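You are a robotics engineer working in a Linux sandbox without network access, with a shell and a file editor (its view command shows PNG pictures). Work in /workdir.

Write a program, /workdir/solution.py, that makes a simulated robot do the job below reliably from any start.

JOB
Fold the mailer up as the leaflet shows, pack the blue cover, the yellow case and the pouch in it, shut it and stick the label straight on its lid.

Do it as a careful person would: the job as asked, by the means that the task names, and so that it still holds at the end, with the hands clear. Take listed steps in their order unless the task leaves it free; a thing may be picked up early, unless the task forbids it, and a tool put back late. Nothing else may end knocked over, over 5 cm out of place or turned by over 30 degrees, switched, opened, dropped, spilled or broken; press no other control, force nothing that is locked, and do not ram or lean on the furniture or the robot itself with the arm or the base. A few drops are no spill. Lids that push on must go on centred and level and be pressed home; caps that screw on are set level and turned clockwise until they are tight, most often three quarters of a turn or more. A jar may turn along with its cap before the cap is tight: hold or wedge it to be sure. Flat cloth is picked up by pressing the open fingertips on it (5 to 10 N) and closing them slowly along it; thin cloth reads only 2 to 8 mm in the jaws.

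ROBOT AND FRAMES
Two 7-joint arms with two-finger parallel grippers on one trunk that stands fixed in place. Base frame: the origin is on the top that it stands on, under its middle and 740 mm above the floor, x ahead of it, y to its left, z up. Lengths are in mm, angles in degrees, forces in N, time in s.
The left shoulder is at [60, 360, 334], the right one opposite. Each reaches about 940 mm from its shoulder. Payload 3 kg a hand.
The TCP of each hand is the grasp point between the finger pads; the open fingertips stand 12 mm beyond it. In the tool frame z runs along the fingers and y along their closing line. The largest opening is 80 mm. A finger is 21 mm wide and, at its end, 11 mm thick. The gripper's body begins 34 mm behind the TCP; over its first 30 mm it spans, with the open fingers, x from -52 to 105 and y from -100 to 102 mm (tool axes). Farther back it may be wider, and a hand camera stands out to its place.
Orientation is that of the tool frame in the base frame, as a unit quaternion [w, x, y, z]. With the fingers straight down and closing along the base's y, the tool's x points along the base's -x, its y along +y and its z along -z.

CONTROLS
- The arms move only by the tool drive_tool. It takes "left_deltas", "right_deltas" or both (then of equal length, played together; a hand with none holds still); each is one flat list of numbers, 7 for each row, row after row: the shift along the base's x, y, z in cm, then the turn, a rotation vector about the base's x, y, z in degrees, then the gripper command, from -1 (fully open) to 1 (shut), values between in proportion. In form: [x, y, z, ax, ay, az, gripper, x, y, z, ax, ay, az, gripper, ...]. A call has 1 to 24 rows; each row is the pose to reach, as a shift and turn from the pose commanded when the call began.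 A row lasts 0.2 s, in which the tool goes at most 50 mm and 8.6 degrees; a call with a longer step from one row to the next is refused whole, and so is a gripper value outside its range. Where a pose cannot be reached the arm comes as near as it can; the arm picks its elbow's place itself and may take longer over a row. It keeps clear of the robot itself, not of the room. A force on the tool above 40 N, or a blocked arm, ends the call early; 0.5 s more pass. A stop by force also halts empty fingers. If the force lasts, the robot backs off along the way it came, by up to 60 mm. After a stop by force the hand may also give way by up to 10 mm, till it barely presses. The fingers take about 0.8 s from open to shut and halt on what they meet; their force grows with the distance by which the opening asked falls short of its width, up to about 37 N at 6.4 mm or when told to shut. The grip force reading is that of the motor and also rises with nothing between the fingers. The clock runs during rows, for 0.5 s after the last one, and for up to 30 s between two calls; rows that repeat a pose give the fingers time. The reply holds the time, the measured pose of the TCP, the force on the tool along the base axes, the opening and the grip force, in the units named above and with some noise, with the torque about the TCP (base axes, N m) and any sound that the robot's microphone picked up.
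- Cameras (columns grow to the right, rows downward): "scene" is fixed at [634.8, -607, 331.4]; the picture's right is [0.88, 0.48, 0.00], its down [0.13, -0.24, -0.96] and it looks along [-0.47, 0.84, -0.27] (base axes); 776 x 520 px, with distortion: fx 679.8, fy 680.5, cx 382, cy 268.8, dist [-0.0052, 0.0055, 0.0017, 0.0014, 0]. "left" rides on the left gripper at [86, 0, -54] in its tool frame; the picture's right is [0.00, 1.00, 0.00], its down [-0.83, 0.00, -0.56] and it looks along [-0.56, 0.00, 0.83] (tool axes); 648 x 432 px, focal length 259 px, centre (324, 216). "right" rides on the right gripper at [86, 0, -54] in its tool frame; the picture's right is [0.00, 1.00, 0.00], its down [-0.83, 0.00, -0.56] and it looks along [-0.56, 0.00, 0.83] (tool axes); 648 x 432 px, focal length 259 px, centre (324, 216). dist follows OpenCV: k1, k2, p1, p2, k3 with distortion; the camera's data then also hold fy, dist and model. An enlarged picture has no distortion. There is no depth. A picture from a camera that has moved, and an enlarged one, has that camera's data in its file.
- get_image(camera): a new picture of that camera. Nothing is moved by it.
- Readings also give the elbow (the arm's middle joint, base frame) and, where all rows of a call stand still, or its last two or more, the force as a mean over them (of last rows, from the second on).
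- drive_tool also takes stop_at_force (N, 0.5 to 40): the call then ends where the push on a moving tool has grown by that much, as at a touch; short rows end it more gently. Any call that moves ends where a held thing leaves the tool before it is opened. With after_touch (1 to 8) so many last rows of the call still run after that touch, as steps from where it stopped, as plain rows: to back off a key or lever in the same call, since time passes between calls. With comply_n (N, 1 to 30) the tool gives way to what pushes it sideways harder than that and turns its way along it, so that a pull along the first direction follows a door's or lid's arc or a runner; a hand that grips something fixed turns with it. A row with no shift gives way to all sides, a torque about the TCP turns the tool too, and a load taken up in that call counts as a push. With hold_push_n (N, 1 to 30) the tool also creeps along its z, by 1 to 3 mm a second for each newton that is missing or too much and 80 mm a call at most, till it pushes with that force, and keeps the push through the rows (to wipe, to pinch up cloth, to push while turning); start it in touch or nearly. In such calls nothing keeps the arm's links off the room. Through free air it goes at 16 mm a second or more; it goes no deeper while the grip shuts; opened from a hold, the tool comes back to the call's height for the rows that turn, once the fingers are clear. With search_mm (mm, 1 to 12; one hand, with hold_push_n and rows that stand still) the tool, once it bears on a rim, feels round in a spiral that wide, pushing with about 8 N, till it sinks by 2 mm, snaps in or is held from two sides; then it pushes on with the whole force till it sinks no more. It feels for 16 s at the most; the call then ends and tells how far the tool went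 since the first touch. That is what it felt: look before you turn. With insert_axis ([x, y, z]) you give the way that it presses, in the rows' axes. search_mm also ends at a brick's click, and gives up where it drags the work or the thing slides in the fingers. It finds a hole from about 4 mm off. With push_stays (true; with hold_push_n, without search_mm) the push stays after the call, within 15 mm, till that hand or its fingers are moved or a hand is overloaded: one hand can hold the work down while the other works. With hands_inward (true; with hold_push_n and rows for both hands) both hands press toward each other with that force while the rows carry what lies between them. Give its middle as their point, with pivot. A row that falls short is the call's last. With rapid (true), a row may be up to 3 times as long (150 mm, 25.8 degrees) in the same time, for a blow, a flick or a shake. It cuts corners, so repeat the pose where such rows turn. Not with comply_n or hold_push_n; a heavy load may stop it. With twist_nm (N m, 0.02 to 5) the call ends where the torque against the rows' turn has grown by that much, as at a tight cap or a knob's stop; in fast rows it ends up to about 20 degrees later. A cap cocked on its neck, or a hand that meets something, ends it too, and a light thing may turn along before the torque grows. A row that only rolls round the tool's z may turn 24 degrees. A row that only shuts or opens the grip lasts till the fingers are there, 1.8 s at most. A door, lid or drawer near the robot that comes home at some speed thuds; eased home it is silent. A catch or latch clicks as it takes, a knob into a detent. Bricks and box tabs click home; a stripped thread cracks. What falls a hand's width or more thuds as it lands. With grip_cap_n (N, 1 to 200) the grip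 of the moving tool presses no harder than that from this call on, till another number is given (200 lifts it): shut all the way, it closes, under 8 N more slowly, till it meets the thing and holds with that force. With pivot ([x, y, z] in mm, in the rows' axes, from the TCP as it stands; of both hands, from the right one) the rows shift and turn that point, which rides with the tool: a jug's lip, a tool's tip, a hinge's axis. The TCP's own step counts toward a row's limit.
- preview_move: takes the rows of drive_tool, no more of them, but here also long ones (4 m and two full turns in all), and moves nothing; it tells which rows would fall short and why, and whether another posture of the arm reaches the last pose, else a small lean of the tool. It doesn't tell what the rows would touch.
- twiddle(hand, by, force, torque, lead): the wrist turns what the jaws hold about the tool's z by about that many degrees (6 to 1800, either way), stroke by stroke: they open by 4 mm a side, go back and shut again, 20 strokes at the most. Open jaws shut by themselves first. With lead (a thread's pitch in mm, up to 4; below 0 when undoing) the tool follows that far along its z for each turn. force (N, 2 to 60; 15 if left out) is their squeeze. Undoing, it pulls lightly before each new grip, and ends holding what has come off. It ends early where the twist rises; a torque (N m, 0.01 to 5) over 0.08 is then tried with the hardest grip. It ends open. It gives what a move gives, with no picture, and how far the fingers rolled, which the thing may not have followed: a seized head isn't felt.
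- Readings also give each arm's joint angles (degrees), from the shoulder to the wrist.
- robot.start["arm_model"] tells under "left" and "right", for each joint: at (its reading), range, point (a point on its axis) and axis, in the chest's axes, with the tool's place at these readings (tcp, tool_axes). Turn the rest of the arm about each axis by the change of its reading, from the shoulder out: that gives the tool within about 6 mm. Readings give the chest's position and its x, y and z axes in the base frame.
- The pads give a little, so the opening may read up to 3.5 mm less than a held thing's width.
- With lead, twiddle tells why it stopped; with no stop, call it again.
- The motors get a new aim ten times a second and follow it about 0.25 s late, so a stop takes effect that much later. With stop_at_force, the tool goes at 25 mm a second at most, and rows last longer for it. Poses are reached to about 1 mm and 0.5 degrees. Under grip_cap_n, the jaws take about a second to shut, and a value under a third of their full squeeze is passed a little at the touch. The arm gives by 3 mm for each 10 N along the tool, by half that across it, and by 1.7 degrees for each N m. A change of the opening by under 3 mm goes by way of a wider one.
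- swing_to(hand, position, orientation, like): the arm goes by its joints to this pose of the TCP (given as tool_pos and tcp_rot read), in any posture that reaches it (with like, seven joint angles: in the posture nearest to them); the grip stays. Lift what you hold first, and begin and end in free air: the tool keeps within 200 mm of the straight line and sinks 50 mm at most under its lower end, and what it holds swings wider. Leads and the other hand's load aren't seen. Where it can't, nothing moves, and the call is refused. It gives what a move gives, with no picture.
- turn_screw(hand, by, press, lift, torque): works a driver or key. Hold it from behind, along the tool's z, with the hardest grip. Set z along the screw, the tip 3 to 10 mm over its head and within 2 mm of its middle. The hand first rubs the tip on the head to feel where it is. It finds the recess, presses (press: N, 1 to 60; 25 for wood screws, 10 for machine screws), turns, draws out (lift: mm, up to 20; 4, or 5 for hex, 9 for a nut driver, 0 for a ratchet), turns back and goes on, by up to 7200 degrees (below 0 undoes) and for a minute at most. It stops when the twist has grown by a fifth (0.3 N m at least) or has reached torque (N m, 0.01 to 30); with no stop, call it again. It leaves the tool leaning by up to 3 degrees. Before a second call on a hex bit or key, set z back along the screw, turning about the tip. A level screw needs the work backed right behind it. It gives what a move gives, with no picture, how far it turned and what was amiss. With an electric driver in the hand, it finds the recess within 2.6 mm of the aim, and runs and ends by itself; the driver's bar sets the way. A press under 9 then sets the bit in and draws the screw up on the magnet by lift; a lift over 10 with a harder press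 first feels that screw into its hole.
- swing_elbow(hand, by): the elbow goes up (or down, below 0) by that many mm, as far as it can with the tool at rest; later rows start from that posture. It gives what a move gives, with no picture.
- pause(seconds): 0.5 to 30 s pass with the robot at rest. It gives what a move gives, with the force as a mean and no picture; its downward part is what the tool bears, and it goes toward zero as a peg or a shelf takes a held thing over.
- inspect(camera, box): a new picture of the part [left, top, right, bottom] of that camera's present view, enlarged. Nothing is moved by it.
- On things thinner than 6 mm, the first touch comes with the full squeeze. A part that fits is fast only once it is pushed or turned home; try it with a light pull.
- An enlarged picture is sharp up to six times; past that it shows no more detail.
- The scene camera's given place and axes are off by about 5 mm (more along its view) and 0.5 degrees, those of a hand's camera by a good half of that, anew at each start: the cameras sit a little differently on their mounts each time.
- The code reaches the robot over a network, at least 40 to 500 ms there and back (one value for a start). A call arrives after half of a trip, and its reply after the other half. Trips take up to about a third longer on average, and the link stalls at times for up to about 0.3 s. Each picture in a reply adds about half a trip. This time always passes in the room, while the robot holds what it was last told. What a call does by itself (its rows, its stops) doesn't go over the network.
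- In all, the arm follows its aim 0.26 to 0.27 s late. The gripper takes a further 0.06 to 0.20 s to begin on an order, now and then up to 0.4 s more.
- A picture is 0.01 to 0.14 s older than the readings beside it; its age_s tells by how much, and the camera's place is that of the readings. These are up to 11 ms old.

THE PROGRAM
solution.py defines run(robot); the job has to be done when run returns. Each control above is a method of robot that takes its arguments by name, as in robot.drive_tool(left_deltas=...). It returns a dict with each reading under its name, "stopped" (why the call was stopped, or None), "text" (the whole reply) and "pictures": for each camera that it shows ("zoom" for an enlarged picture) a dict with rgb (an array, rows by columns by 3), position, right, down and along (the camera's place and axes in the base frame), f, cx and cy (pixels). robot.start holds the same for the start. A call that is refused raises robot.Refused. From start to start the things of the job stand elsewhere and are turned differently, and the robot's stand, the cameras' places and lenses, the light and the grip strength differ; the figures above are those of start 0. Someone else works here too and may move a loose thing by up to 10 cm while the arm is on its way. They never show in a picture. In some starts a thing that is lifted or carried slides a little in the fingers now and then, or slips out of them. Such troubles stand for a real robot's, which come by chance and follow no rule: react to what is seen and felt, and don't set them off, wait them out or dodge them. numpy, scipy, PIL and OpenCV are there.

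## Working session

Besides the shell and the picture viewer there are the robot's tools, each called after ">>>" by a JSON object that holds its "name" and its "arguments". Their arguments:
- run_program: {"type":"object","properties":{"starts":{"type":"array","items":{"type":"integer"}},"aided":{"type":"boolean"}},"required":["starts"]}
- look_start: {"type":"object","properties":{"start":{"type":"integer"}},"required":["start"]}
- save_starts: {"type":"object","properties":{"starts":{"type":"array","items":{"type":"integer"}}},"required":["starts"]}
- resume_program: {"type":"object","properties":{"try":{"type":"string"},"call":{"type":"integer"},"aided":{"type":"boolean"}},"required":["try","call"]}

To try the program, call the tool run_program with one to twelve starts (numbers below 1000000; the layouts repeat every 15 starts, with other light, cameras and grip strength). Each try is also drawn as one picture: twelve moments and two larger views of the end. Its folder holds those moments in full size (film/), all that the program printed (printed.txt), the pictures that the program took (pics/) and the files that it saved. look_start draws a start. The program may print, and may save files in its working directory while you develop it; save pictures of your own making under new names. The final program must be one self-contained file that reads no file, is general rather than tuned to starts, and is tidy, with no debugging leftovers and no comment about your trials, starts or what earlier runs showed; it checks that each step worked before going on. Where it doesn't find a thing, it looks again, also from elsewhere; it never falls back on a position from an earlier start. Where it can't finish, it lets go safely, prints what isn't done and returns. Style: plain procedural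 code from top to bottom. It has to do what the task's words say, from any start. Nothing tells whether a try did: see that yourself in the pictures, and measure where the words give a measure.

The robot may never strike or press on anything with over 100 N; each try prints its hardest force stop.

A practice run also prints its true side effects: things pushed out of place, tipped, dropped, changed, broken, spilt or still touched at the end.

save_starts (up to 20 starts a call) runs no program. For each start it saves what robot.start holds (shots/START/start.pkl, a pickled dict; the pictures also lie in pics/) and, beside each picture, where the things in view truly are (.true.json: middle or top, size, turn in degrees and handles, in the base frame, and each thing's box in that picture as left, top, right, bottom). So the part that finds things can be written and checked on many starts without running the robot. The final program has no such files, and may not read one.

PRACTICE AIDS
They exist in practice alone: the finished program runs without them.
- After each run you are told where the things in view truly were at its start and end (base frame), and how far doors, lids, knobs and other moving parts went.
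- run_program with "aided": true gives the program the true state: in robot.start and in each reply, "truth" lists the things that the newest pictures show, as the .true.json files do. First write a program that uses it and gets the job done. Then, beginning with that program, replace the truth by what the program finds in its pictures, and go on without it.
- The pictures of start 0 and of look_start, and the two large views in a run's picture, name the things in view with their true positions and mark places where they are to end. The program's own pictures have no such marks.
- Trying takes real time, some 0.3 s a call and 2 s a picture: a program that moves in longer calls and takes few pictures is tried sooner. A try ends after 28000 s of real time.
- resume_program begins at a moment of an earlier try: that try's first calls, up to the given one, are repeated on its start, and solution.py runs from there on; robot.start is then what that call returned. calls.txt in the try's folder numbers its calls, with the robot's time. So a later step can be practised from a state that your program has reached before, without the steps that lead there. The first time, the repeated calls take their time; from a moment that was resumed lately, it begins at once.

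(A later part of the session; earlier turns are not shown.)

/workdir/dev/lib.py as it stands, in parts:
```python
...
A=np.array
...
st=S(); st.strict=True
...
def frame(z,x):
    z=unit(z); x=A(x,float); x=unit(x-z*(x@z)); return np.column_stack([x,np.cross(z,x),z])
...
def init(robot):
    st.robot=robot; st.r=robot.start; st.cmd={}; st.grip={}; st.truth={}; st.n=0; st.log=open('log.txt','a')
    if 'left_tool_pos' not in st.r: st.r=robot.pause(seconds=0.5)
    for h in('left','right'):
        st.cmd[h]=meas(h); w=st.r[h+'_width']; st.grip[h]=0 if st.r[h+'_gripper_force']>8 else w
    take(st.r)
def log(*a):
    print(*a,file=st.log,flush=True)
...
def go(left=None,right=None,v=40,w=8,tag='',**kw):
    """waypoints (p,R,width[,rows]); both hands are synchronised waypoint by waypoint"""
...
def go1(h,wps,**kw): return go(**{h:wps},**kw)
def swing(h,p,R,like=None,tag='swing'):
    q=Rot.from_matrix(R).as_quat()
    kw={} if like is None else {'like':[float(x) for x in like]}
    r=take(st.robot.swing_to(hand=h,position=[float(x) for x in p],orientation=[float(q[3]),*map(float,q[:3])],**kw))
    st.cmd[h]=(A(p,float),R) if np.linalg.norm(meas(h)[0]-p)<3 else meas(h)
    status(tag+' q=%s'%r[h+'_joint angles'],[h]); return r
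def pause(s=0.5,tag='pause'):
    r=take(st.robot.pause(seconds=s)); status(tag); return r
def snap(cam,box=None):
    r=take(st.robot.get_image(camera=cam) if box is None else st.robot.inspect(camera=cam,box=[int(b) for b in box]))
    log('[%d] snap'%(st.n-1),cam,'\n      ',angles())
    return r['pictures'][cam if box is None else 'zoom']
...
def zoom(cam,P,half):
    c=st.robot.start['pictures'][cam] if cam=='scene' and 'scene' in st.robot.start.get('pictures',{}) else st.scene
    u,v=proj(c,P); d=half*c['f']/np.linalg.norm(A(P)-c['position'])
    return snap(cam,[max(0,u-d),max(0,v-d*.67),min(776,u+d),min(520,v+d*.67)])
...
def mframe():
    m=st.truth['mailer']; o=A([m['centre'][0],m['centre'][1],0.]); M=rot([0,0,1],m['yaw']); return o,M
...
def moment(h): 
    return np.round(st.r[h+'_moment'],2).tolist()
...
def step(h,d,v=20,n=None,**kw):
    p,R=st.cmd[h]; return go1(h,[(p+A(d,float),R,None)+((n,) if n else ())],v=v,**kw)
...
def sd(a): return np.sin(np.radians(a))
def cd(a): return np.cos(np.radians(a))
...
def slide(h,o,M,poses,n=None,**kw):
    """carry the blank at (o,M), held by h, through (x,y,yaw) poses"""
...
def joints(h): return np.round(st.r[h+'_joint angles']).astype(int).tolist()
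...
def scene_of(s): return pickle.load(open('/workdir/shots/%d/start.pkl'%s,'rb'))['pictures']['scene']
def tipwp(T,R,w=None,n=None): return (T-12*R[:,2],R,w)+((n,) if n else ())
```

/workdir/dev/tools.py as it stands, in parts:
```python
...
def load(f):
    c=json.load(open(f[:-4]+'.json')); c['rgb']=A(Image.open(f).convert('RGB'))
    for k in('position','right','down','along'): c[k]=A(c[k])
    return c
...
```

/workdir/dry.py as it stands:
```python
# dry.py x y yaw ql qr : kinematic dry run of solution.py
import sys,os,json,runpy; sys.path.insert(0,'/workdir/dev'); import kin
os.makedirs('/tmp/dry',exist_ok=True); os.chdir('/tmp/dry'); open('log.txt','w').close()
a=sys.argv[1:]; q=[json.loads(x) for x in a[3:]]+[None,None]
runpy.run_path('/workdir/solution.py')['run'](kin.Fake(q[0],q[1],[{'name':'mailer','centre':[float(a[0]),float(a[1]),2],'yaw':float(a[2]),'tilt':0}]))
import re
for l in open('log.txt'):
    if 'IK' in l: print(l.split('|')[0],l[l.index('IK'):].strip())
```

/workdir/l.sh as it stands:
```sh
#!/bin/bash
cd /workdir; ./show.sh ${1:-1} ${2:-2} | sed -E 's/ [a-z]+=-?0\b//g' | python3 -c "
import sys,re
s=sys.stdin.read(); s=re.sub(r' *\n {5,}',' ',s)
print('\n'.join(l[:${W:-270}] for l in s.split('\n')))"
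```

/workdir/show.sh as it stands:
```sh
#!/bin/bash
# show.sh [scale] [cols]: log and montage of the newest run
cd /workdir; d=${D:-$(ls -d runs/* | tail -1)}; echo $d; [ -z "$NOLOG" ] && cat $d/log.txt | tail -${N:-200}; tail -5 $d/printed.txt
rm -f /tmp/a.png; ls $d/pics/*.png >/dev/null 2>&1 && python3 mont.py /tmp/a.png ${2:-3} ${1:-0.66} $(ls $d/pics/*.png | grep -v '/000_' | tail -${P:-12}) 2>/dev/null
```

>>> {"name": "resume_program", "arguments": {"try": "035_start11", "call": 66, "aided": true}}

```text
start 11: the program ran to its end; ended at 194 s after 14 calls; force stops 0; side effects: order box front is still touched; order box left roll is still touched; order box left inner is still touched; picture: runs/036_start11/film.png
truly, at the start (base frame, mm): mailer middle [254.0, 264.0, 2.0], turned 91.0 degrees; blue cover middle [135.0, -120.0, 14.0], turned 88.0 degrees; mailer inside top [250.0, 263.0, 3.0], turned 91.0 degrees; yellow case middle [212.0, -122.0, 14.0], turned 88.0 degrees; pouch middle [285.0, -124.0, 14.0], turned 88.0 degrees; label middle [233.0, 601.0, 75.0], turned 101.0 degrees; mailer right front ear middle [341.0, 397.0, 2.0], turned to -0.0 degrees (shut 90.0, open 0.0); mailer right inner wall middle [250.0, 473.0, 2.0], turned to 0.0 degrees (shut 90.0, open 0.0); mailer right wall top middle [251.0, 438.0, 2.0], turned to 0.0 degrees (shut 90.0, open 0.0); mailer right outer wall middle [251.0, 403.0, 2.0], turned to -0.0 degrees (shut 90.0, open 0.0); mailer front wall middle [345.0, 265.0, 2.0], turned to -0.0 degrees (shut 90.0, open 0.0); label feeder middle [196.0, 594.0, 38.0], turned 101.0 degrees; mailer left front ear middle [346.0, 134.0, 2.0], turned to -0.0 degrees (shut 90.0, open 0.0); mailer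 right back ear middle [162.0, 393.0, 2.0], turned to 0.0 degrees (shut 90.0, open 0.0)
truly, at the end (base frame, mm): mailer middle [335.0, 248.0, 2.0], turned 111.0 degrees; blue cover middle [160.0, -76.0, 14.0], turned 86.0 degrees; mailer inside top [331.0, 246.0, 3.0], turned 111.0 degrees; yellow case middle [236.0, -82.0, 14.0], turned 86.0 degrees; pouch middle [309.0, -87.0, 14.0], turned 86.0 degrees; mailer left wall top middle [376.0, 138.0, 67.0], turned to 41.8 degrees (shut 90.0, open 0.0); mailer left inner wall middle [365.0, 167.0, 62.0], turned to 73.5 degrees (shut 90.0, open 0.0); mailer left outer wall middle [375.0, 141.0, 33.0], turned to 79.7 degrees (shut 90.0, open 0.0); mailer left front ear middle [403.0, 161.0, 33.0], turned to 88.6 degrees (shut 90.0, open 0.0); mailer right front ear middle [344.0, 392.0, 33.0], turned to 0.1 degrees (shut 90.0, open 0.0); mailer left back ear middle [336.0, 135.0, 36.0], turned to 87.0 degrees (shut 90.0, open 0.0); mailer front wall middle [390.0, 269.0, 34.0], turned to 88.4 degrees (shut 90.0, open 0.0); mailer right outer wall middle [285.0, 379.0, 2.0], turned to 0.2 degrees (shut 90.0, open 0.0); mailer left lid wing middle [290.0, 102.0, 117.0], turned to 0.8 degrees (shut 90.0, open 0.0); mailer right wall top middle [272.0, 411.0, 2.0], turned to -0.0 degrees (shut 90.0, open 0.0); mailer back wall middle [274.0, 225.0, 33.0], turned to 79.8 degrees (shut 90.0, open 0.0)
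truly, parts that move: mailer right front ear turns from 90 (shut) to 0 (open) degrees: -0 at the start, -0 to 0.1 on the way, 0.1 at the end; mailer right inner wall turns from 90 (shut) to 0 (open) degrees: 0 at the start, 0 to 0 on the way, 0 at the end; mailer right wall top turns from 90 (shut) to 0 (open) degrees: 0 at the start, 0 to 0 on the way, -0 at the end; mailer right outer wall turns from 90 (shut) to 0 (open) degrees: -0 at the start, -0 to 0.3 on the way, 0.2 at the end; mailer front wall turns from 90 (shut) to 0 (open) degrees: -0 at the start, -0 to 90.2 on the way, 88.4 at the end; mailer left front ear turns from 90 (shut) to 0 (open) degrees: -0 at the start, -0 to 90 on the way, 88.6 at the end; mailer right back ear turns from 90 (shut) to 0 (open) degrees: 0 at the start, -0.9 to 0 on the way, -0.9 at the end; mailer left inner wall turns from 90 (shut) to 0 (open) degrees: 112.7 at the start, 73.5 to 121.2 on the way, 73.5 at the end
```

```bash
cd /workdir; ./l.sh 1 2 | sed 's/| L [^|]*|/|/'
```

```text
runs/036_start11
[1 t178]  | R [376.7, 151.4, 34.5] F[-1.2, 1.7, 3.0] w11.1 M[335, 248, 2] y111 t0 bw=82 fw=89 lbe=90 lfe=90 liw=120 llw=1 low=90 lwt=57 rbe=-1
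[2 t179]  | R [376.6, 151.3, 34.4] F[-0.5, 3.2, 5.2] w11.1 M[335, 248, 2] y111 t0 bw=82 fw=89 lbe=90 lfe=90 liw=120 llw=1 low=90 lwt=57 rbe=-1
 [-0.03, 0.06, -0.06]
[3 t180]  | R [376.7, 151.4, 33.5] F[-2.0, 1.1, 8.0] w11.0 M[335, 248, 2] y111 t0 bw=82 fw=89 lbe=90 lfe=90 liw=119 llw=1 low=90 lwt=59 rbe=-1
 [0.06, 0.03, 0.07]
[4 t182]  | R [376.9, 151.7, 32.5] F[-3.6, -1.3, 10.7] w11.1 M[335, 248, 2] y111 t1 bw=82 fw=89 lbe=90 lfe=90 liw=116 llw=1 low=90 lwt=62 rbe=-1
 [-0.01, 0.2, 0.06]
[5 t183]  | R [376.9, 151.8, 32.0] F[-2.3, -0.9, 13.7] w11.1 M[335, 248, 2] y111 t1 bw=82 fw=89 lbe=90 lfe=90 liw=113 llw=1 low=90 lwt=65 rbe=-1
 [-0.05, 0.3, 0.04]
[6 t184]  | R [377.0, 152.1, 30.9] F[-2.4, -1.2, 17.9] w11.2 M[335, 248, 2] y111 t1 bw=83 fw=89 lbe=90 lfe=90 liw=109 llw=1 low=90 lwt=69 rbe=-1
 [-0.13, 0.45, 0.03]
[7 t185]  | R [377.2, 152.3, 30.5] F[-1.8, -3.8, 21.2] w11.2 M[335, 248, 2] y111 t1 bw=83 fw=90 lbe=90 lfe=90 liw=109 llw=1 low=90 lwt=69 rbe=-1
 [-0.11, 0.5, 0.04]
[8 t186]  | R [377.1, 152.5, 30.1] F[-1.2, -0.9, 24.1] w11.2 M[335, 248, 2] y111 t1 bw=83 fw=90 lbe=90 lfe=90 liw=109 llw=1 low=90 lwt=69 rbe=-1
 [-0.14, 0.69, 0.07]
[9 t188]  | R [377.5, 152.7, 29.7] F[-4.9, -3.0, 30.1] w11.1 M[335, 248, 2] y111 t1 bw=83 fw=90 lbe=90 lfe=90 liw=109 llw=1 low=90 lwt=69 rbe=-1
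 [-0.13, 0.75, 0.09]
[10 t189]  | R [377.8, 152.0, 29.5] F[-3.5, -4.3, 29.8] w9.1 M[335, 249, 2] y111 t1 bw=83 fw=90 lbe=90 lfe=90 liw=108 llw=1 low=90 lwt=72 rbe=-1
18.7 
[11 t192]  | R [377.8, 152.1, 32.3] F[-1.2, -0.6, 4.5] w29.8 M[335, 248, 2] y111 t1 bw=83 fw=90 lbe=90 lfe=90 liw=106 llw=1 low=90 lwt=73 rbe=-1
[12 t194]  | R [378.1, 151.8, 76.4] F[0.8, -1.2, 1.2] w30.2 M[335, 248, 2] y111 t0 bw=80 fw=88 lbe=87 lfe=89 liw=74 llw=1 low=80 lwt=42 rbe=-1
[13] snap scene M[335, 248, 2] y111 t0 bw=80 fw=88 lbe=87 lfe=89 liw=74 llw=1 low=80 lwt=42
[14] snap right M[335, 248, 2] y111 t0 bw=80 fw=88 lbe=87 lfe=89 liw=74 llw=1 low=80 lwt=42
```

View /tmp/a.png

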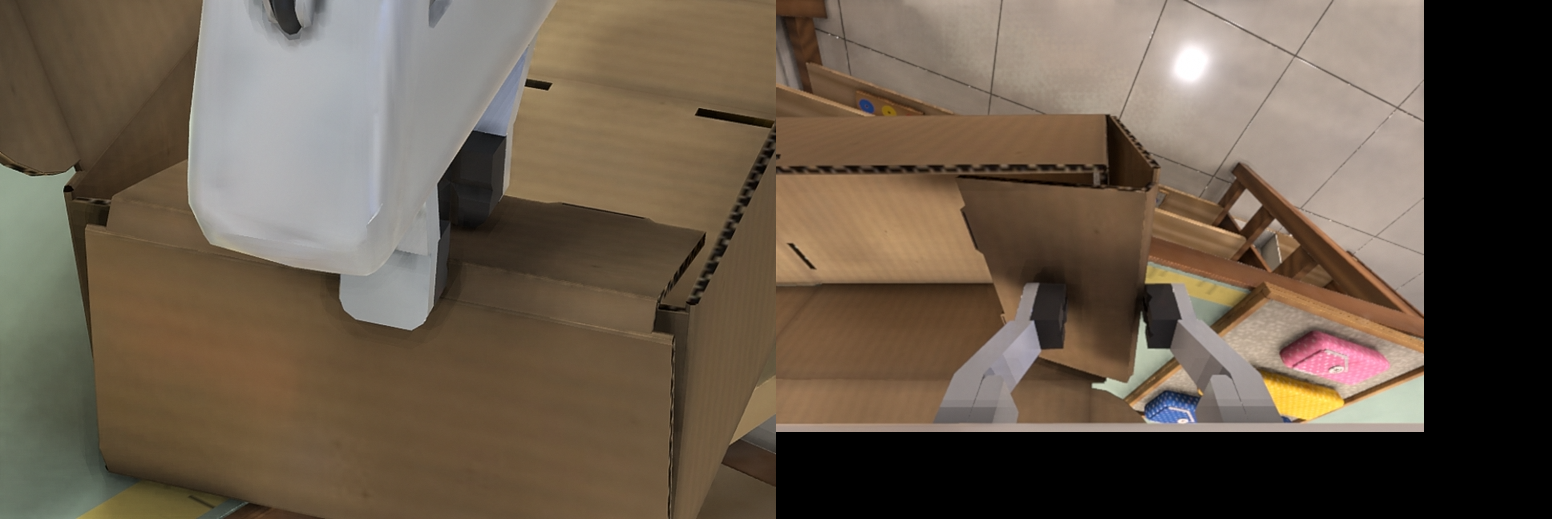

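```bash
cd /workdir; python3 -c "
import json,glob
for f in ['shots/11/pics/000_left.true.json','shots/11/pics/000_right.true.json','shots/11/pics/000_scene.true.json']:
    d=json.load(open(f))
    for t in (d if isinstance(d,list) else d.get('things',d)):
        if 'scene' in f: print({k:v for k,v in t.items() if k!='box'})
" | cut -c1-400
```

```text
{'name': 'mailer', 'centre': [254.0, 264.0, 2.0], 'size': [216.0, 118.0, 3.0], 'yaw': 91.0, 'tilt': 0, 'foot_top_z': [0.0, 3.0]}
{'name': 'blue cover', 'centre': [135.0, -120.0, 14.0], 'size': [182.0, 50.0, 16.0], 'yaw': 88.0, 'tilt': 0, 'foot_top_z': [6.0, 22.0]}
{'name': 'mailer inside', 'top': [250.0, 263.0, 3.0], 'size': [172.0, 91.0], 'yaw': 91.0}
{'name': 'yellow case', 'centre': [212.0, -122.0, 14.0], 'size': [150.0, 50.0, 16.0], 'yaw': 88.0, 'tilt': 0, 'foot_top_z': [6.0, 22.0]}
{'name': 'pouch', 'centre': [285.0, -124.0, 14.0], 'size': [84.0, 42.0, 16.0], 'yaw': 88.0, 'tilt': 0, 'foot_top_z': [6.0, 22.0]}
{'name': 'label', 'centre': [233.0, 601.0, 75.0], 'size': [70.0, 90.0, 0.0], 'yaw': 101.0, 'tilt': 0, 'foot_top_z': [74.0, 76.0]}
{'name': 'mailer right front ear', 'centre': [341.0, 397.0, 2.0], 'handles': [[336.0, 417.0, 2.0]], 'moves': 'turns', 'axis': [1.0, 0.02, 0.0], 'pivot': [343.0, 370.0, 2.0], 'now': -0.0, 'shut_open': [90.0, 0.0]}
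{'name': 'mailer right inner wall', 'centre': [250.0, 473.0, 2.0], 'handles': [[250.0, 496.0, 2.0]], 'moves': 'turns', 'axis': [1.0, 0.02, 0.0], 'pivot': [251.0, 442.0, 2.0], 'now': 0.0, 'shut_open': [90.0, 0.0]}
{'name': 'mailer right wall top', 'centre': [251.0, 438.0, 2.0], 'moves': 'turns', 'axis': [1.0, 0.02, 0.0], 'pivot': [251.0, 435.0, 2.0], 'now': 0.0, 'shut_open': [90.0, 0.0]}
{'name': 'mailer right outer wall', 'centre': [251.0, 403.0, 2.0], 'moves': 'turns', 'axis': [1.0, 0.02, 0.0], 'pivot': [252.0, 372.0, 2.0], 'now': -0.0, 'shut_open': [90.0, 0.0]}
{'name': 'mailer front wall', 'centre': [345.0, 265.0, 2.0], 'moves': 'turns', 'axis': [0.02, -1.0, 0.0], 'pivot': [313.0, 265.0, 2.0], 'now': -0.0, 'shut_open': [90.0, 0.0]}
{'name': 'label feeder', 'centre': [196.0, 594.0, 38.0], 'size': [120.0, 118.0, 75.0], 'yaw': 101.0, 'tilt': 0, 'foot_top_z': [0.0, 75.0]}
{'name': 'mailer left front ear', 'centre': [346.0, 134.0, 2.0], 'handles': [[343.0, 113.0, 2.0]], 'moves': 'turns', 'axis': [-1.0, -0.02, 0.0], 'pivot': [348.0, 161.0, 2.0], 'now': -0.0, 'shut_open': [90.0, 0.0]}
{'name': 'mailer right back ear', 'centre': [162.0, 393.0, 2.0], 'handles': [[166.0, 414.0, 2.0]], 'moves': 'turns', 'axis': [1.0, 0.02, 0.0], 'pivot': [161.0, 366.0, 2.0], 'now': 0.0, 'shut_open': [90.0, 0.0]}
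```

```bash
cd /workdir; cat > solution.py <<'E'
import sys; sys.path.insert(0,'/workdir/dev')
from stg import *
def run(robot):
    init(robot); st.strict=False; st.scene=scene_of(11); st.grip['left']=0; st.grip['right']=30
    o,M=mframe(); X,Y,_=M.T
    for k in range(7):
        r=step('right',-2*Z,n=3); log(r['text'][-200:] if 'click' in r['text'] else '',moment('right'))
        if r['right_wrist_force'][2]>25: break
    pause(3)
    step('right',60*Z)
    zoom('scene',A([370,150,50]),80); snap('right')
E
tail -6 runs/036_start11/calls.txt | cut -c1-100
```

```text
75 187.5 s drive_tool
76 189.1 s drive_tool
77 192.2 s drive_tool
78 194.1 s drive_tool
79 194.2 s inspect
80 194.3 s get_image
```

>>> {"name": "resume_program", "arguments": {"try": "036_start11", "call": 77, "aided": true}}

```text
start 11: the program ran to its end; ended at 198 s after 5 calls; force stops 0; side effects: order box front is still touched; order box left inner is still touched; picture: runs/037_start11/film.png
truly, at the start (base frame, mm): mailer middle [254.0, 264.0, 2.0], turned 91.0 degrees; blue cover middle [135.0, -120.0, 14.0], turned 88.0 degrees; mailer inside top [250.0, 263.0, 3.0], turned 91.0 degrees; yellow case middle [212.0, -122.0, 14.0], turned 88.0 degrees; pouch middle [285.0, -124.0, 14.0], turned 88.0 degrees; label middle [233.0, 601.0, 75.0], turned 101.0 degrees; mailer right front ear middle [341.0, 397.0, 2.0], turned to -0.0 degrees (shut 90.0, open 0.0); mailer right inner wall middle [250.0, 473.0, 2.0], turned to 0.0 degrees (shut 90.0, open 0.0); mailer right wall top middle [251.0, 438.0, 2.0], turned to 0.0 degrees (shut 90.0, open 0.0); mailer right outer wall middle [251.0, 403.0, 2.0], turned to -0.0 degrees (shut 90.0, open 0.0);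 mailer front wall middle [345.0, 265.0, 2.0], turned to -0.0 degrees (shut 90.0, open 0.0); label feeder middle [196.0, 594.0, 38.0], turned 101.0 degrees; mailer left front ear middle [346.0, 134.0, 2.0], turned to -0.0 degrees (shut 90.0, open 0.0); mailer right back ear middle [162.0, 393.0, 2.0], turned to 0.0 degrees (shut 90.0, open 0.0)
truly, at the end (base frame, mm): mailer middle [335.0, 248.0, 2.0], turned 111.0 degrees; blue cover middle [160.0, -76.0, 14.0], turned 86.0 degrees; mailer inside top [331.0, 246.0, 3.0], turned 111.0 degrees; yellow case middle [236.0, -82.0, 14.0], turned 86.0 degrees; pouch middle [309.0, -87.0, 14.0], turned 86.0 degrees; mailer left wall top middle [376.0, 140.0, 67.0], turned to 46.9 degrees (shut 90.0, open 0.0); mailer left inner wall middle [365.0, 168.0, 57.0], turned to 74.9 degrees (shut 90.0, open 0.0); mailer left outer wall middle [375.0, 142.0, 33.0], turned to 81.7 degrees (shut 90.0, open 0.0); mailer left front ear middle [404.0, 161.0, 33.0], turned to 88.8 degrees (shut 90.0, open 0.0); mailer right front ear middle [343.0, 391.0, 33.0], turned to 0.1 degrees (shut 90.0, open 0.0); mailer left back ear middle [338.0, 135.0, 35.0], turned to 87.9 degrees (shut 90.0, open 0.0); mailer front wall middle [391.0, 269.0, 34.0], turned to 88.6 degrees (shut 90.0, open 0.0); mailer right outer wall middle [285.0, 378.0, 2.0], turned to 0.2 degrees (shut 90.0, open 0.0); mailer left lid wing middle [296.0, 103.0, 118.0], turned to 0.8 degrees (shut 90.0, open 0.0); mailer right wall top middle [272.0, 411.0, 2.0], turned to -0.0 degrees (shut 90.0, open 0.0); mailer back wall middle [276.0, 225.0, 33.0], turned to 82.5 degrees (shut 90.0, open 0.0)
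truly, parts that move: mailer right front ear turns from 90 (shut) to 0 (open) degrees: -0 at the start, -0 to 0.1 on the way, 0.1 at the end; mailer right inner wall turns from 90 (shut) to 0 (open) degrees: 0 at the start, 0 to 0 on the way, 0 at the end; mailer right wall top turns from 90 (shut) to 0 (open) degrees: 0 at the start, 0 to 0 on the way, -0 at the end; mailer right outer wall turns from 90 (shut) to 0 (open) degrees: -0 at the start, -0 to 0.2 on the way, 0.2 at the end; mailer front wall turns from 90 (shut) to 0 (open) degrees: -0 at the start, -0 to 91.2 on the way, 88.6 at the end; mailer left front ear turns from 90 (shut) to 0 (open) degrees: -0 at the start, -0 to 90 on the way, 88.8 at the end; mailer right back ear turns from 90 (shut) to 0 (open) degrees: 0 at the start, 0 to 0 on the way, 0 at the end; mailer left outer wall turns from 90 (shut) to 0 (open) degrees: 90.4 at the start, 81.7 to 90.4 on the way, 81.7 at the end
```

```bash
cd /workdir; ./l.sh 1 2 | sed 's/| L [^|]*|/|/'
```

```text
runs/037_start11
[1 t193]  | R [378.5, 153.3, 29.4] F[-2.5, -6.2, 32.5] w30.0 M[335, 249, 2] y111 t2 bw=83 fw=91 lbe=90 lfe=90 liw=88 llw=1 low=90 lwt=79
 [-0.05, 0.73, 0.21]
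[2 t197] pause | R [378.8, 153.7, 29.4] F[-2.0, -5.3, 32.7] w30.2 M[335, 249, 2] y111 t2 bw=84 fw=91 lbe=90 lfe=90 liw=87 llw=1 low=90 lwt=80
[3 t198]  | R [377.6, 151.0, 73.1] F[0.8, 0.1, 2.0] w29.9 M[335, 248, 2] y111 t0 bw=82 fw=89 lbe=88 lfe=89 liw=75 llw=1 low=82 lwt=47
[4] snap scene M[335, 248, 2] y111 t0 bw=82 fw=89 lbe=88 lfe=89 liw=75 llw=1 low=82 lwt=47
[5] snap right M[335, 248, 2] y111 t0 bw=82 fw=89 lbe=88 lfe=89 liw=75 llw=1 low=82 lwt=47
```

```bash
cd /workdir; cat > solution.py <<'E'
import sys; sys.path.insert(0,'/workdir/dev')
from stg import *
def run(robot):
    init(robot); st.strict=False; st.scene=scene_of(11); st.grip['left']=0; st.grip['right']=0
    o,M=mframe(); X,Y,_=M.T
    step('right',0*X,n=4,grip_cap_n=10)
    for k in range(9):
        r=step('right',-2*Z,n=3); log(r['text'][-200:] if 'click' in r['text'] else '',moment('right'),r['right_gripper_force'])
        if r['right_wrist_force'][2]>30: break
    r=step('right',0*X,n=4,grip_cap_n=200); log(r['text'][-200:] if 'click' in r['text'] else '')
    step('right',8*Z);st.grip['right']=30;step('right',0*X,n=4); step('right',60*Z)
    zoom('scene',A([370,150,50]),80); snap('right')
E
```

```text
(no output)
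```

>>> {"name": "resume_program", "arguments": {"try": "035_start11", "call": 66, "aided": true}}

```text
start 11: the program ran to its end; ended at 192 s after 14 calls; force stops 0; side effects: order box front is still touched; order box left inner is still touched; picture: runs/038_start11/film.png
truly, at the start (base frame, mm): mailer middle [254.0, 264.0, 2.0], turned 91.0 degrees; blue cover middle [135.0, -120.0, 14.0], turned 88.0 degrees; mailer inside top [250.0, 263.0, 3.0], turned 91.0 degrees; yellow case middle [212.0, -122.0, 14.0], turned 88.0 degrees; pouch middle [285.0, -124.0, 14.0], turned 88.0 degrees; label middle [233.0, 601.0, 75.0], turned 101.0 degrees; mailer right front ear middle [341.0, 397.0, 2.0], turned to -0.0 degrees (shut 90.0, open 0.0); mailer right inner wall middle [250.0, 473.0, 2.0], turned to 0.0 degrees (shut 90.0, open 0.0); mailer right wall top middle [251.0, 438.0, 2.0], turned to 0.0 degrees (shut 90.0, open 0.0); mailer right outer wall middle [251.0, 403.0, 2.0], turned to -0.0 degrees (shut 90.0, open 0.0); mailer front wall middle [345.0, 265.0, 2.0], turned to -0.0 degrees (shut 90.0, open 0.0); label feeder middle [196.0, 594.0, 38.0], turned 101.0 degrees; mailer left front ear middle [346.0, 134.0, 2.0], turned to -0.0 degrees (shut 90.0, open 0.0); mailer right back ear middle [162.0, 393.0, 2.0], turned to 0.0 degrees (shut 90.0, open 0.0)
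truly, at the end (base frame, mm): mailer middle [335.0, 248.0, 2.0], turned 111.0 degrees; blue cover middle [160.0, -76.0, 14.0], turned 86.0 degrees; mailer inside top [331.0, 246.0, 3.0], turned 111.0 degrees; yellow case middle [236.0, -82.0, 14.0], turned 86.0 degrees; pouch middle [309.0, -87.0, 14.0], turned 86.0 degrees; mailer left inner wall middle [372.0, 149.0, 69.0], turned to 73.9 degrees (shut 90.0, open 0.0); mailer left wall top middle [383.0, 120.0, 61.0], turned to 35.5 degrees (shut 90.0, open 0.0); mailer right front ear middle [343.0, 392.0, 33.0], turned to 0.1 degrees (shut 90.0, open 0.0); mailer left outer wall middle [378.0, 133.0, 30.0], turned to 62.3 degrees (shut 90.0, open 0.0); mailer left front ear middle [404.0, 160.0, 33.0], turned to 86.9 degrees (shut 90.0, open 0.0); mailer left back ear middle [335.0, 133.0, 37.0], turned to 84.5 degrees (shut 90.0, open 0.0); mailer front wall middle [390.0, 269.0, 34.0], turned to 88.4 degrees (shut 90.0, open 0.0); mailer right outer wall middle [285.0, 379.0, 2.0], turned to 0.2 degrees (shut 90.0, open 0.0); mailer left lid wing middle [286.0, 100.0, 115.0], turned to 0.8 degrees (shut 90.0, open 0.0); mailer right wall top middle [272.0, 411.0, 2.0], turned to -0.0 degrees (shut 90.0, open 0.0); mailer right back ear middle [226.0, 347.0, 31.0], turned to -0.9 degrees (shut 90.0, open 0.0)
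truly, parts that move: mailer right front ear turns from 90 (shut) to 0 (open) degrees: -0 at the start, -0 to 0.1 on the way, 0.1 at the end; mailer right inner wall turns from 90 (shut) to 0 (open) degrees: 0 at the start, 0 to 0 on the way, 0 at the end; mailer right wall top turns from 90 (shut) to 0 (open) degrees: 0 at the start, 0 to 0 on the way, -0 at the end; mailer right outer wall turns from 90 (shut) to 0 (open) degrees: -0 at the start, -0 to 0.2 on the way, 0.2 at the end; mailer front wall turns from 90 (shut) to 0 (open) degrees: -0 at the start, -0 to 90.9 on the way, 88.4 at the end; mailer left front ear turns from 90 (shut) to 0 (open) degrees: -0 at the start, -0 to 90 on the way, 86.9 at the end; mailer right back ear turns from 90 (shut) to 0 (open) degrees: 0 at the start, -0.9 to 0 on the way, -0.9 at the end; mailer left outer wall turns from 90 (shut) to 0 (open) degrees: 90.4 at the start, 62.3 to 90.4 on the way, 62.3 at the end
```

```bash
cd /workdir; ./l.sh 1 2 | sed 's/| L [^|]*|/|/'
```

```text
runs/038_start11
[1 t178]  | R [376.5, 151.4, 34.5] F[-1.1, 1.2, 3.3] w8.6 M[335, 248, 2] y111 t0 bw=82 fw=89 lbe=90 lfe=90 liw=121 llw=1 low=90 lwt=59
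[2 t179]  | R [376.4, 151.2, 34.5] F[0.2, 2.7, 4.4] w8.6 M[335, 248, 2] y111 t0 bw=82 fw=89 lbe=90 lfe=90 liw=121 llw=1 low=90 lwt=59
 [-0.2, -0.01, 0.04] 21.2
[3 t180]  | R [376.5, 151.2, 34.4] F[-2.9, -0.6, 9.1] w8.6 M[335, 248, 2] y111 t0 bw=82 fw=89 lbe=90 lfe=90 liw=120 llw=1 low=90 lwt=59
 [-0.2, 0.09, 0.1] 22.0
[4 t181]  | R [376.7, 151.5, 34.2] F[-3.1, -3.2, 16.8] w8.6 M[335, 248, 2] y111 t1 bw=82 fw=89 lbe=90 lfe=90 liw=120 llw=1 low=90 lwt=60
 [-0.26, 0.28, 0.14] 21.7
[5 t182]  | R [376.9, 151.6, 34.1] F[-2.3, -1.5, 18.3] w8.6 M[335, 248, 2] y111 t1 bw=82 fw=89 lbe=90 lfe=90 liw=120 llw=1 low=90 lwt=60
 [-0.25, 0.27, 0.13] 21.5
[6 t184]  | R [377.1, 151.9, 33.6] F[-2.9, -4.2, 25.4] w8.7 M[334, 248, 2] y111 t1 bw=82 fw=89 lbe=90 lfe=90 liw=119 llw=1 low=90 lwt=61
 [-0.23, 0.28, 0.13] 21.3
[7 t185]  | R [377.6, 152.1, 33.1] F[-2.2, -4.3, 26.0] w8.7 M[335, 248, 2] y111 t2 bw=82 fw=90 lbe=90 lfe=90 liw=118 llw=1 low=90 lwt=62
 [-0.21, 0.47, 0.17] 21.0
[8 t186]  | R [378.0, 152.1, 32.8] F[-1.6, -6.4, 30.3] w8.7 M[335, 249, 2] y111 t2 bw=82 fw=91 lbe=90 lfe=90 liw=117 llw=1 low=90 lwt=62
 [-0.19, 0.52, 0.13] 21.2
[9 t187]  | R [378.2, 152.3, 32.6] F[-0.4, -5.2, 29.3] w8.7 M[335, 249, 2] y111 t2 bw=82 fw=91 lbe=90 lfe=90 liw=117 llw=1 low=90 lwt=63

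[10 t188]  | R [378.0, 152.2, 32.9] F[1.1, -0.8, 14.3] w8.7 M[335, 249, 2] y111 t2 bw=82 fw=91 lbe=90 lfe=90 liw=116 llw=1 low=90 lwt=63
[11 t191]  | R [377.2, 152.2, 34.4] F[-1.2, -0.5, 3.0] w29.6 M[335, 248, 2] y111 t0 bw=82 fw=89 lbe=90 lfe=90 liw=106 llw=1 low=90 lwt=60
[12 t192]  | R [378.4, 151.8, 85.9] F[0.5, -1.3, -0.6] w29.5 M[335, 248, 2] y111 t0 fw=88 lbe=85 lfe=87 liw=74 llw=1 low=63 lwt=36 rbe=-1
[13] snap scene M[335, 248, 2] y111 t0 fw=88 lbe=85 lfe=87 liw=74 llw=1 low=63 lwt=36 rbe=-1
[14] snap right M[335, 248, 2] y111 t0 fw=88 lbe=84 lfe=87 liw=74 llw=1 low=62 lwt=36 rbe=-1
```

```bash
cd /workdir; cat > solution.py <<'E'
import sys; sys.path.insert(0,'/workdir/dev')
from stg import *
def run(robot):
    init(robot); st.strict=False; st.scene=scene_of(11); st.grip['left']=0; st.grip['right']=9
    o,M=mframe(); X,Y,_=M.T
    step('right',0*X,n=5)
    for k in range(9):
        r=step('right',-2*Z,n=3); log(r['text'][-200:] if 'click' in r['text'] else '',moment('right'),r['right_gripper_force'])
        if r['right_wrist_force'][2]>30: break
    pause(2)
    step('right',8*Z);st.grip['right']=30;step('right',0*X,n=4); step('right',60*Z)
    zoom('scene',A([370,150,50]),80); snap('right')
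E
```

```text
(no output)
```

>>> {"name": "resume_program", "arguments": {"try": "035_start11", "call": 66, "aided": true}}

```text
start 11: the program ran to its end; ended at 198 s after 16 calls; force stops 0; side effects: order box front is still touched; picture: runs/039_start11/film.png
truly, at the start (base frame, mm): mailer middle [254.0, 264.0, 2.0], turned 91.0 degrees; blue cover middle [135.0, -120.0, 14.0], turned 88.0 degrees; mailer inside top [250.0, 263.0, 3.0], turned 91.0 degrees; yellow case middle [212.0, -122.0, 14.0], turned 88.0 degrees; pouch middle [285.0, -124.0, 14.0], turned 88.0 degrees; label middle [233.0, 601.0, 75.0], turned 101.0 degrees; mailer right front ear middle [341.0, 397.0, 2.0], turned to -0.0 degrees (shut 90.0, open 0.0); mailer right inner wall middle [250.0, 473.0, 2.0], turned to 0.0 degrees (shut 90.0, open 0.0); mailer right wall top middle [251.0, 438.0, 2.0], turned to 0.0 degrees (shut 90.0, open 0.0); mailer right outer wall middle [251.0, 403.0, 2.0], turned to -0.0 degrees (shut 90.0, open 0.0); mailer front wall middle [345.0, 265.0, 2.0], turned to -0.0 degrees (shut 90.0, open 0.0); label feeder middle [196.0, 594.0, 38.0], turned 101.0 degrees; mailer left front ear middle [346.0, 134.0, 2.0], turned to -0.0 degrees (shut 90.0, open 0.0); mailer right back ear middle [162.0, 393.0, 2.0], turned to 0.0 degrees (shut 90.0, open 0.0)
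truly, at the end (base frame, mm): mailer middle [335.0, 248.0, 2.0], turned 111.0 degrees; blue cover middle [160.0, -76.0, 14.0], turned 86.0 degrees; mailer inside top [331.0, 247.0, 4.0], turned 111.0 degrees; yellow case middle [236.0, -82.0, 14.0], turned 86.0 degrees; pouch middle [309.0, -87.0, 14.0], turned 86.0 degrees; mailer left wall top middle [372.0, 150.0, 65.0], turned to 81.0 degrees (shut 90.0, open 0.0); mailer left inner wall middle [371.0, 153.0, 35.0], turned to 98.3 degrees (shut 90.0, open 0.0); mailer left outer wall middle [373.0, 147.0, 33.0], turned to 89.6 degrees (shut 90.0, open 0.0); mailer right front ear middle [344.0, 392.0, 33.0], turned to 0.1 degrees (shut 90.0, open 0.0); mailer left front ear middle [403.0, 162.0, 32.0], turned to 89.5 degrees (shut 90.0, open 0.0); mailer left back ear middle [338.0, 137.0, 34.0], turned to 89.5 degrees (shut 90.0, open 0.0); mailer front wall middle [390.0, 269.0, 33.0], turned to 89.2 degrees (shut 90.0, open 0.0); mailer right outer wall middle [285.0, 379.0, 3.0], turned to 0.2 degrees (shut 90.0, open 0.0); mailer left lid wing middle [298.0, 105.0, 119.0], turned to 0.8 degrees (shut 90.0, open 0.0); mailer right wall top middle [273.0, 412.0, 3.0], turned to -0.0 degrees (shut 90.0, open 0.0); mailer right back ear middle [230.0, 348.0, 32.0], turned to -0.9 degrees (shut 90.0, open 0.0)
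truly, parts that move: mailer right front ear turns from 90 (shut) to 0 (open) degrees: -0 at the start, -0 to 0.1 on the way, 0.1 at the end; mailer right inner wall turns from 90 (shut) to 0 (open) degrees: 0 at the start, 0 to 0 on the way, 0 at the end; mailer right wall top turns from 90 (shut) to 0 (open) degrees: 0 at the start, 0 to 0 on the way, -0 at the end; mailer right outer wall turns from 90 (shut) to 0 (open) degrees: -0 at the start, -0 to 0.2 on the way, 0.2 at the end; mailer front wall turns from 90 (shut) to 0 (open) degrees: -0 at the start, -0 to 90.3 on the way, 89.2 at the end; mailer left front ear turns from 90 (shut) to 0 (open) degrees: -0 at the start, -0 to 90 on the way, 89.5 at the end; mailer right back ear turns from 90 (shut) to 0 (open) degrees: 0 at the start, -0.9 to 0 on the way, -0.9 at the end; mailer left outer wall turns from 90 (shut) to 0 (open) degrees: 90.4 at the start, 89.6 to 90.4 on the way, 89.6 at the end
```

```bash
cd /workdir; ./l.sh 1 2 | sed 's/| L [^|]*|/|/'
```

```text
runs/039_start11
[1 t179]  | R [376.6, 151.0, 34.4] F[-0.8, 1.2, 3.1] w8.8 M[335, 248, 2] y111 t0 bw=82 fw=89 lbe=90 lfe=90 liw=121 llw=1 low=90 lwt=58
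[2 t180]  | R [376.1, 150.9, 33.9] F[0.5, 2.0, 5.3] w9.9 M[335, 248, 2] y111 t0 bw=82 fw=89 lbe=90 lfe=90 liw=120 llw=1 low=90 lwt=59
 [0.02, -0.03, -0.01] 1.5
[3 t182]  | R [376.5, 151.2, 33.2] F[-2.3, 0.2, 8.4] w9.9 M[335, 248, 2] y111 t0 bw=82 fw=89 lbe=90 lfe=90 liw=119 llw=1 low=90 lwt=60
 [0.01, 0.15, 0.0] 0.5
[4 t183]  | R [376.8, 151.8, 32.4] F[-2.6, -1.3, 12.6] w22.8 M[335, 248, 2] y111 t1 bw=82 fw=89 lbe=90 lfe=90 liw=107 llw=1 low=90 lwt=64
 [-0.05, 0.32, 0.02] 0.8
[5 t184]  | R [377.0, 151.6, 32.2] F[-1.5, -0.6, 13.2] w9.3 M[335, 248, 2] y111 t1 bw=82 fw=89 lbe=90 lfe=90 liw=115 llw=1 low=90 lwt=65
 [-0.16, 0.18, 0.07] 4.4
[6 t186]  | R [377.2, 151.6, 31.5] F[-0.8, -3.1, 19.5] w9.3 M[335, 248, 2] y111 t1 bw=83 fw=90 lbe=90 lfe=90 liw=112 llw=1 low=90 lwt=68
 [-0.21, 0.36, 0.04] 4.9
[7 t187]  | R [377.6, 152.0, 30.8] F[-1.9, -1.8, 21.4] w9.4 M[335, 248, 2] y111 t1 bw=83 fw=90 lbe=90 lfe=90 liw=108 llw=1 low=90 lwt=72
 [-0.3, 0.42, 0.06] 5.0
[8 t188]  | R [377.5, 151.9, 30.0] F[-0.7, -2.0, 23.7] w9.4 M[335, 248, 2] y111 t1 bw=83 fw=90 lbe=90 lfe=90 liw=102 llw=1 low=90 lwt=79
 [-0.32, 0.43, 0.05] 5.8
[9 t189]  | R [377.6, 152.0, 29.7] F[-1.8, -2.5, 26.7] w9.4 heard:click, click M[335, 248, 2] y111 t1 bw=84 fw=90 lbe=90 lfe=90 liw=100 llw=1 low=90 lwt=80
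.3]
right joints allow a turn about the tool's z of: [290.0, -100.0]
chest position: [0.1, 0.0, 334.1]
chest axes: [[1.0, 0.0, 0.0003], [0.0, 1.0, 0.0001], [-0.0003, -0.0001, 1.0]]
heard: click, click [-0.29, 0.52, 0.02] 5.6
[10 t190]  | R [378.1, 152.5, 29.3] F[-1.6, -4.3, 31.7] w9.4 M[335, 249, 2] y111 t2 bw=84 fw=90 lbe=90 lfe=90 liw=99 llw=1 low=90 lwt=81
 [-0.39, 0.6, 0.04] 5.4
[11 t193] pause | R [378.2, 152.7, 29.3] F[-1.5, -3.7, 31.6] w9.4 M[335, 249, 2] y111 t2 bw=84 fw=90 lbe=90 lfe=90 liw=98 llw=1 low=90 lwt=82
[12 t194]  | R [377.7, 151.9, 30.0] F[1.3, 2.4, 15.9] w9.4 M[335, 249, 2] y111 t1 bw=84 fw=90 lbe=90 lfe=90 liw=98 llw=1 low=90 lwt=82
[13 t197]  | R [377.0, 151.6, 32.0] F[-0.5, -0.0, 2.2] w30.4 M[335, 248, 2] y111 t1 bw=84 fw=90 lbe=90 lfe=90 liw=98 llw=1 low=90 lwt=81
[14 t198]  | R [377.2, 150.0, 81.2] F[-0.1, 0.0, 0.1] w30.4 M[335, 248, 2] y111 t0 fw=89 lbe=90 lfe=90 liw=98 llw=1 low=90 lwt=81 rbe=-1
[15] snap scene M[335, 248, 2] y111 t0 fw=89 lbe=90 lfe=90 liw=98 llw=1 low=90 lwt=81 rbe=-1
[16] snap right M[335, 248, 2] y111 t0 fw=89 lbe=90 lfe=90 liw=98 llw=1 low=90 lwt=81 rbe=-1
```

```bash
cd /workdir
cat >> dev/stg.py <<'E'
def ear(h,o,M,s,t,th,r=40):
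    X,Y,Z=M.T; out=s*X; u=cd(th)*t*Y+sd(th)*Z; m=sd(th)*t*Y-cd(th)*Z
    H=o+105*out+t*59*Y+1.5*Z; R=frame(-out*cd(22)-u*sd(22),u)
    def W(a,lead,w=40,up=0,n=None): return tipwp(H+a*out+(lead+29.2)*m+r*u+up*Z,R,w,n)
    go1(h,[W(75,25,up=45)],tag='ear'); go1(h,[W(50,25,up=12),W(44,25),W(44,25,n=2)],v=20)
    go1(h,[W(44,-5),W(38,-22),W(28,-35),W(-14,-35)],v=8,tag='sweep')
    go1(h,[W(-14,-35,14,n=4)],tag='squeeze'); pause(6)
    go1(h,[W(-14,-35,40,n=3),W(20,-35),W(50,-35,up=12),W(75,-35,up=45)],v=15,tag='out'); log(joints(h))
def wallpose(o,M,s,z,cam=-1,y=-5):
    X,Y,Z=M.T; return o+105*s*X+y*Y+z*Z,frame(-Z,cam*Y)
def G_swap():
    o,M=mframe(); X,Y,Z=M.T
    go(right=[(*wallpose(o,M,-1,80),30),(None,None,None,2)]); go(right=[wallpose(o,M,-1,36),(None,None,None,2)],v=15); go(right=[(None,None,0,3)])
    p,R=st.cmd['left']
    go(left=[(p,R,30,3),(p-60*R[:,2],R),(A([400,450,250]),R)])
    o,M=slide('right',o,M,[(335,200,90),(305,140,55)]); log(joints('right'))
def G_ears():
    o,M=mframe(); X,Y,Z=M.T
    R=frame(-X*cd(22)-Z*sd(22),Z)
    swing('left',o+200*X-113*Y+130*Z,R,like=[9,38,-25,128,67,88,10])
    ear('left',o,M,1,-1,88); ear('left',o,M,1,1,84)
E
cat > solution.py <<'E'
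import sys; sys.path.insert(0,'/workdir/dev')
from stg import *
def run(robot):
    init(robot); st.scene=scene_of(11); st.grip['left']=0; st.grip['right']=30
    G_swap(); snap('scene'); G_ears(); snap('scene')
E
python3 dry.py 335 248 111 "[-10,0,0,140,0,60,0]" "[24,46,36,110,-43,39,-113]" | head; tail -4 runs/039_start11/calls.txt
```

```text
[1 t0]   IKr: err0 margin56 q[19, 40, 40, 113, -40, 41, -117]
[2 t0]   IKr: err0 margin54 q[22, 45, 36, 111, -43, 38, -115]
[3 t0]   IKr: err0 margin54 q[22, 45, 36, 112, -43, 38, -115]
[4 t0]   IKl: err0 margin28 q[-12, -16, -2, 146, -2, 70, -3]
[5 t0] slide  IKr: err0 margin32 q[27, 27, 31, 142, -43, 20, -49]
[7 t0] swing q=[-6.0, 16.0, -41.0, 149.0, 64.0, 86.0, 12.0]  IK: err0 margin25
[8 t0] ear  IKl: err0 margin26 q[-8, 25, -36, 146, 68, 86, 9]
[9 t0]   IKl: err0 margin28 q[-11, 32, -27, 145, 75, 83, 5]
[10 t0] sweep  IKl: err0 margin17 q[-14, 25, -17, 157, 81, 75, 0]
[11 t0] squeeze  IKl: err0 margin17 q[-16, 25, -15, 157, 81, 74, 0]
79 196.7 s drive_tool
80 197.9 s drive_tool
81 198.0 s inspect
82 198.1 s get_image
```

>>> {"name": "resume_program", "arguments": {"try": "039_start11", "call": 81, "aided": true}}

```text
start 11: the program ran to its end; ended at 250 s after 20 calls; force stops 0; side effects: order box left side is still touched; order box left inner is still touched; picture: runs/040_start11/film.png
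truly, at the start (base frame, mm): mailer middle [254.0, 264.0, 2.0], turned 91.0 degrees; blue cover middle [135.0, -120.0, 14.0], turned 88.0 degrees; mailer inside top [250.0, 263.0, 3.0], turned 91.0 degrees; yellow case middle [212.0, -122.0, 14.0], turned 88.0 degrees; pouch middle [285.0, -124.0, 14.0], turned 88.0 degrees; label middle [233.0, 601.0, 75.0], turned 101.0 degrees; mailer right front ear middle [341.0, 397.0, 2.0], turned to -0.0 degrees (shut 90.0, open 0.0); mailer right inner wall middle [250.0, 473.0, 2.0], turned to 0.0 degrees (shut 90.0, open 0.0); mailer right wall top middle [251.0, 438.0, 2.0], turned to 0.0 degrees (shut 90.0, open 0.0); mailer right outer wall middle [251.0, 403.0, 2.0], turned to -0.0 degrees (shut 90.0, open 0.0); mailer front wall middle [345.0, 265.0, 2.0], turned to -0.0 degrees (shut 90.0, open 0.0); label feeder middle [196.0, 594.0, 38.0], turned 101.0 degrees; mailer left front ear middle [346.0, 134.0, 2.0], turned to -0.0 degrees (shut 90.0, open 0.0); mailer right back ear middle [162.0, 393.0, 2.0], turned to 0.0 degrees (shut 90.0, open 0.0)
truly, at the end (base frame, mm): mailer middle [307.0, 140.0, 2.0], turned 55.0 degrees; blue cover middle [155.0, -84.0, 14.0], turned 85.0 degrees; mailer inside top [303.0, 142.0, 3.0], turned 55.0 degrees; yellow case middle [232.0, -91.0, 14.0], turned 85.0 degrees; pouch middle [305.0, -97.0, 14.0], turned 85.0 degrees; label middle [233.0, 601.0, 75.0], turned 101.0 degrees; mailer left inner wall middle [248.0, 56.0, 35.0], turned to 100.2 degrees (shut 90.0, open 0.0); mailer left outer wall middle [244.0, 51.0, 33.0], turned to 89.7 degrees (shut 90.0, open 0.0); mailer left wall top middle [246.0, 54.0, 65.0], turned to 80.2 degrees (shut 90.0, open 0.0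); mailer left front ear middle [276.0, 33.0, 34.0], turned to 89.5 degrees (shut 90.0, open 0.0); mailer left back ear middle [217.0, 75.0, 34.0], turned to 89.5 degrees (shut 90.0, open 0.0); mailer right lid wing middle [307.0, 287.0, 119.0], turned to 1.4 degrees (shut 90.0, open 0.0); mailer right back ear middle [338.0, 248.0, 34.0], turned to 86.7 degrees (shut 90.0, open 0.0); mailer right wall top middle [407.0, 283.0, 2.0], turned to -0.0 degrees (shut 90.0, open 0.0); mailer right inner wall middle [427.0, 311.0, 2.0], turned to -0.0 degrees (shut 90.0, open 0.0); mailer right outer wall middle [387.0, 255.0, 2.0], turned to 0.0 degrees (shut 90.0, open 0.0)
truly, parts that move: mailer right front ear turns from 90 (shut) to 0 (open) degrees: -0 at the start, -0 to 147.9 on the way, 87.2 at the end; mailer right inner wall turns from 90 (shut) to 0 (open) degrees: 0 at the start, 0 to 0 on the way, -0 at the end; mailer right wall top turns from 90 (shut) to 0 (open) degrees: 0 at the start, 0 to 0 on the way, -0 at the end; mailer right outer wall turns from 90 (shut) to 0 (open) degrees: -0 at the start, -0 to 0.2 on the way, 0 at the end; mailer front wall turns from 90 (shut) to 0 (open) degrees: -0 at the start, -0 to 90.3 on the way, 83.5 at the end; mailer left front ear turns from 90 (shut) to 0 (open) degrees: -0 at the start, -0 to 90 on the way, 89.5 at the end; mailer right back ear turns from 90 (shut) to 0 (open) degrees: 0 at the start, -0.9 to 146.3 on the way, 86.7 at the end; mailer left outer wall turns from 90 (shut) to 0 (open) degrees: 90.4 at the start, 89.6 to 90.4 on the way, 89.7 at the end
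```

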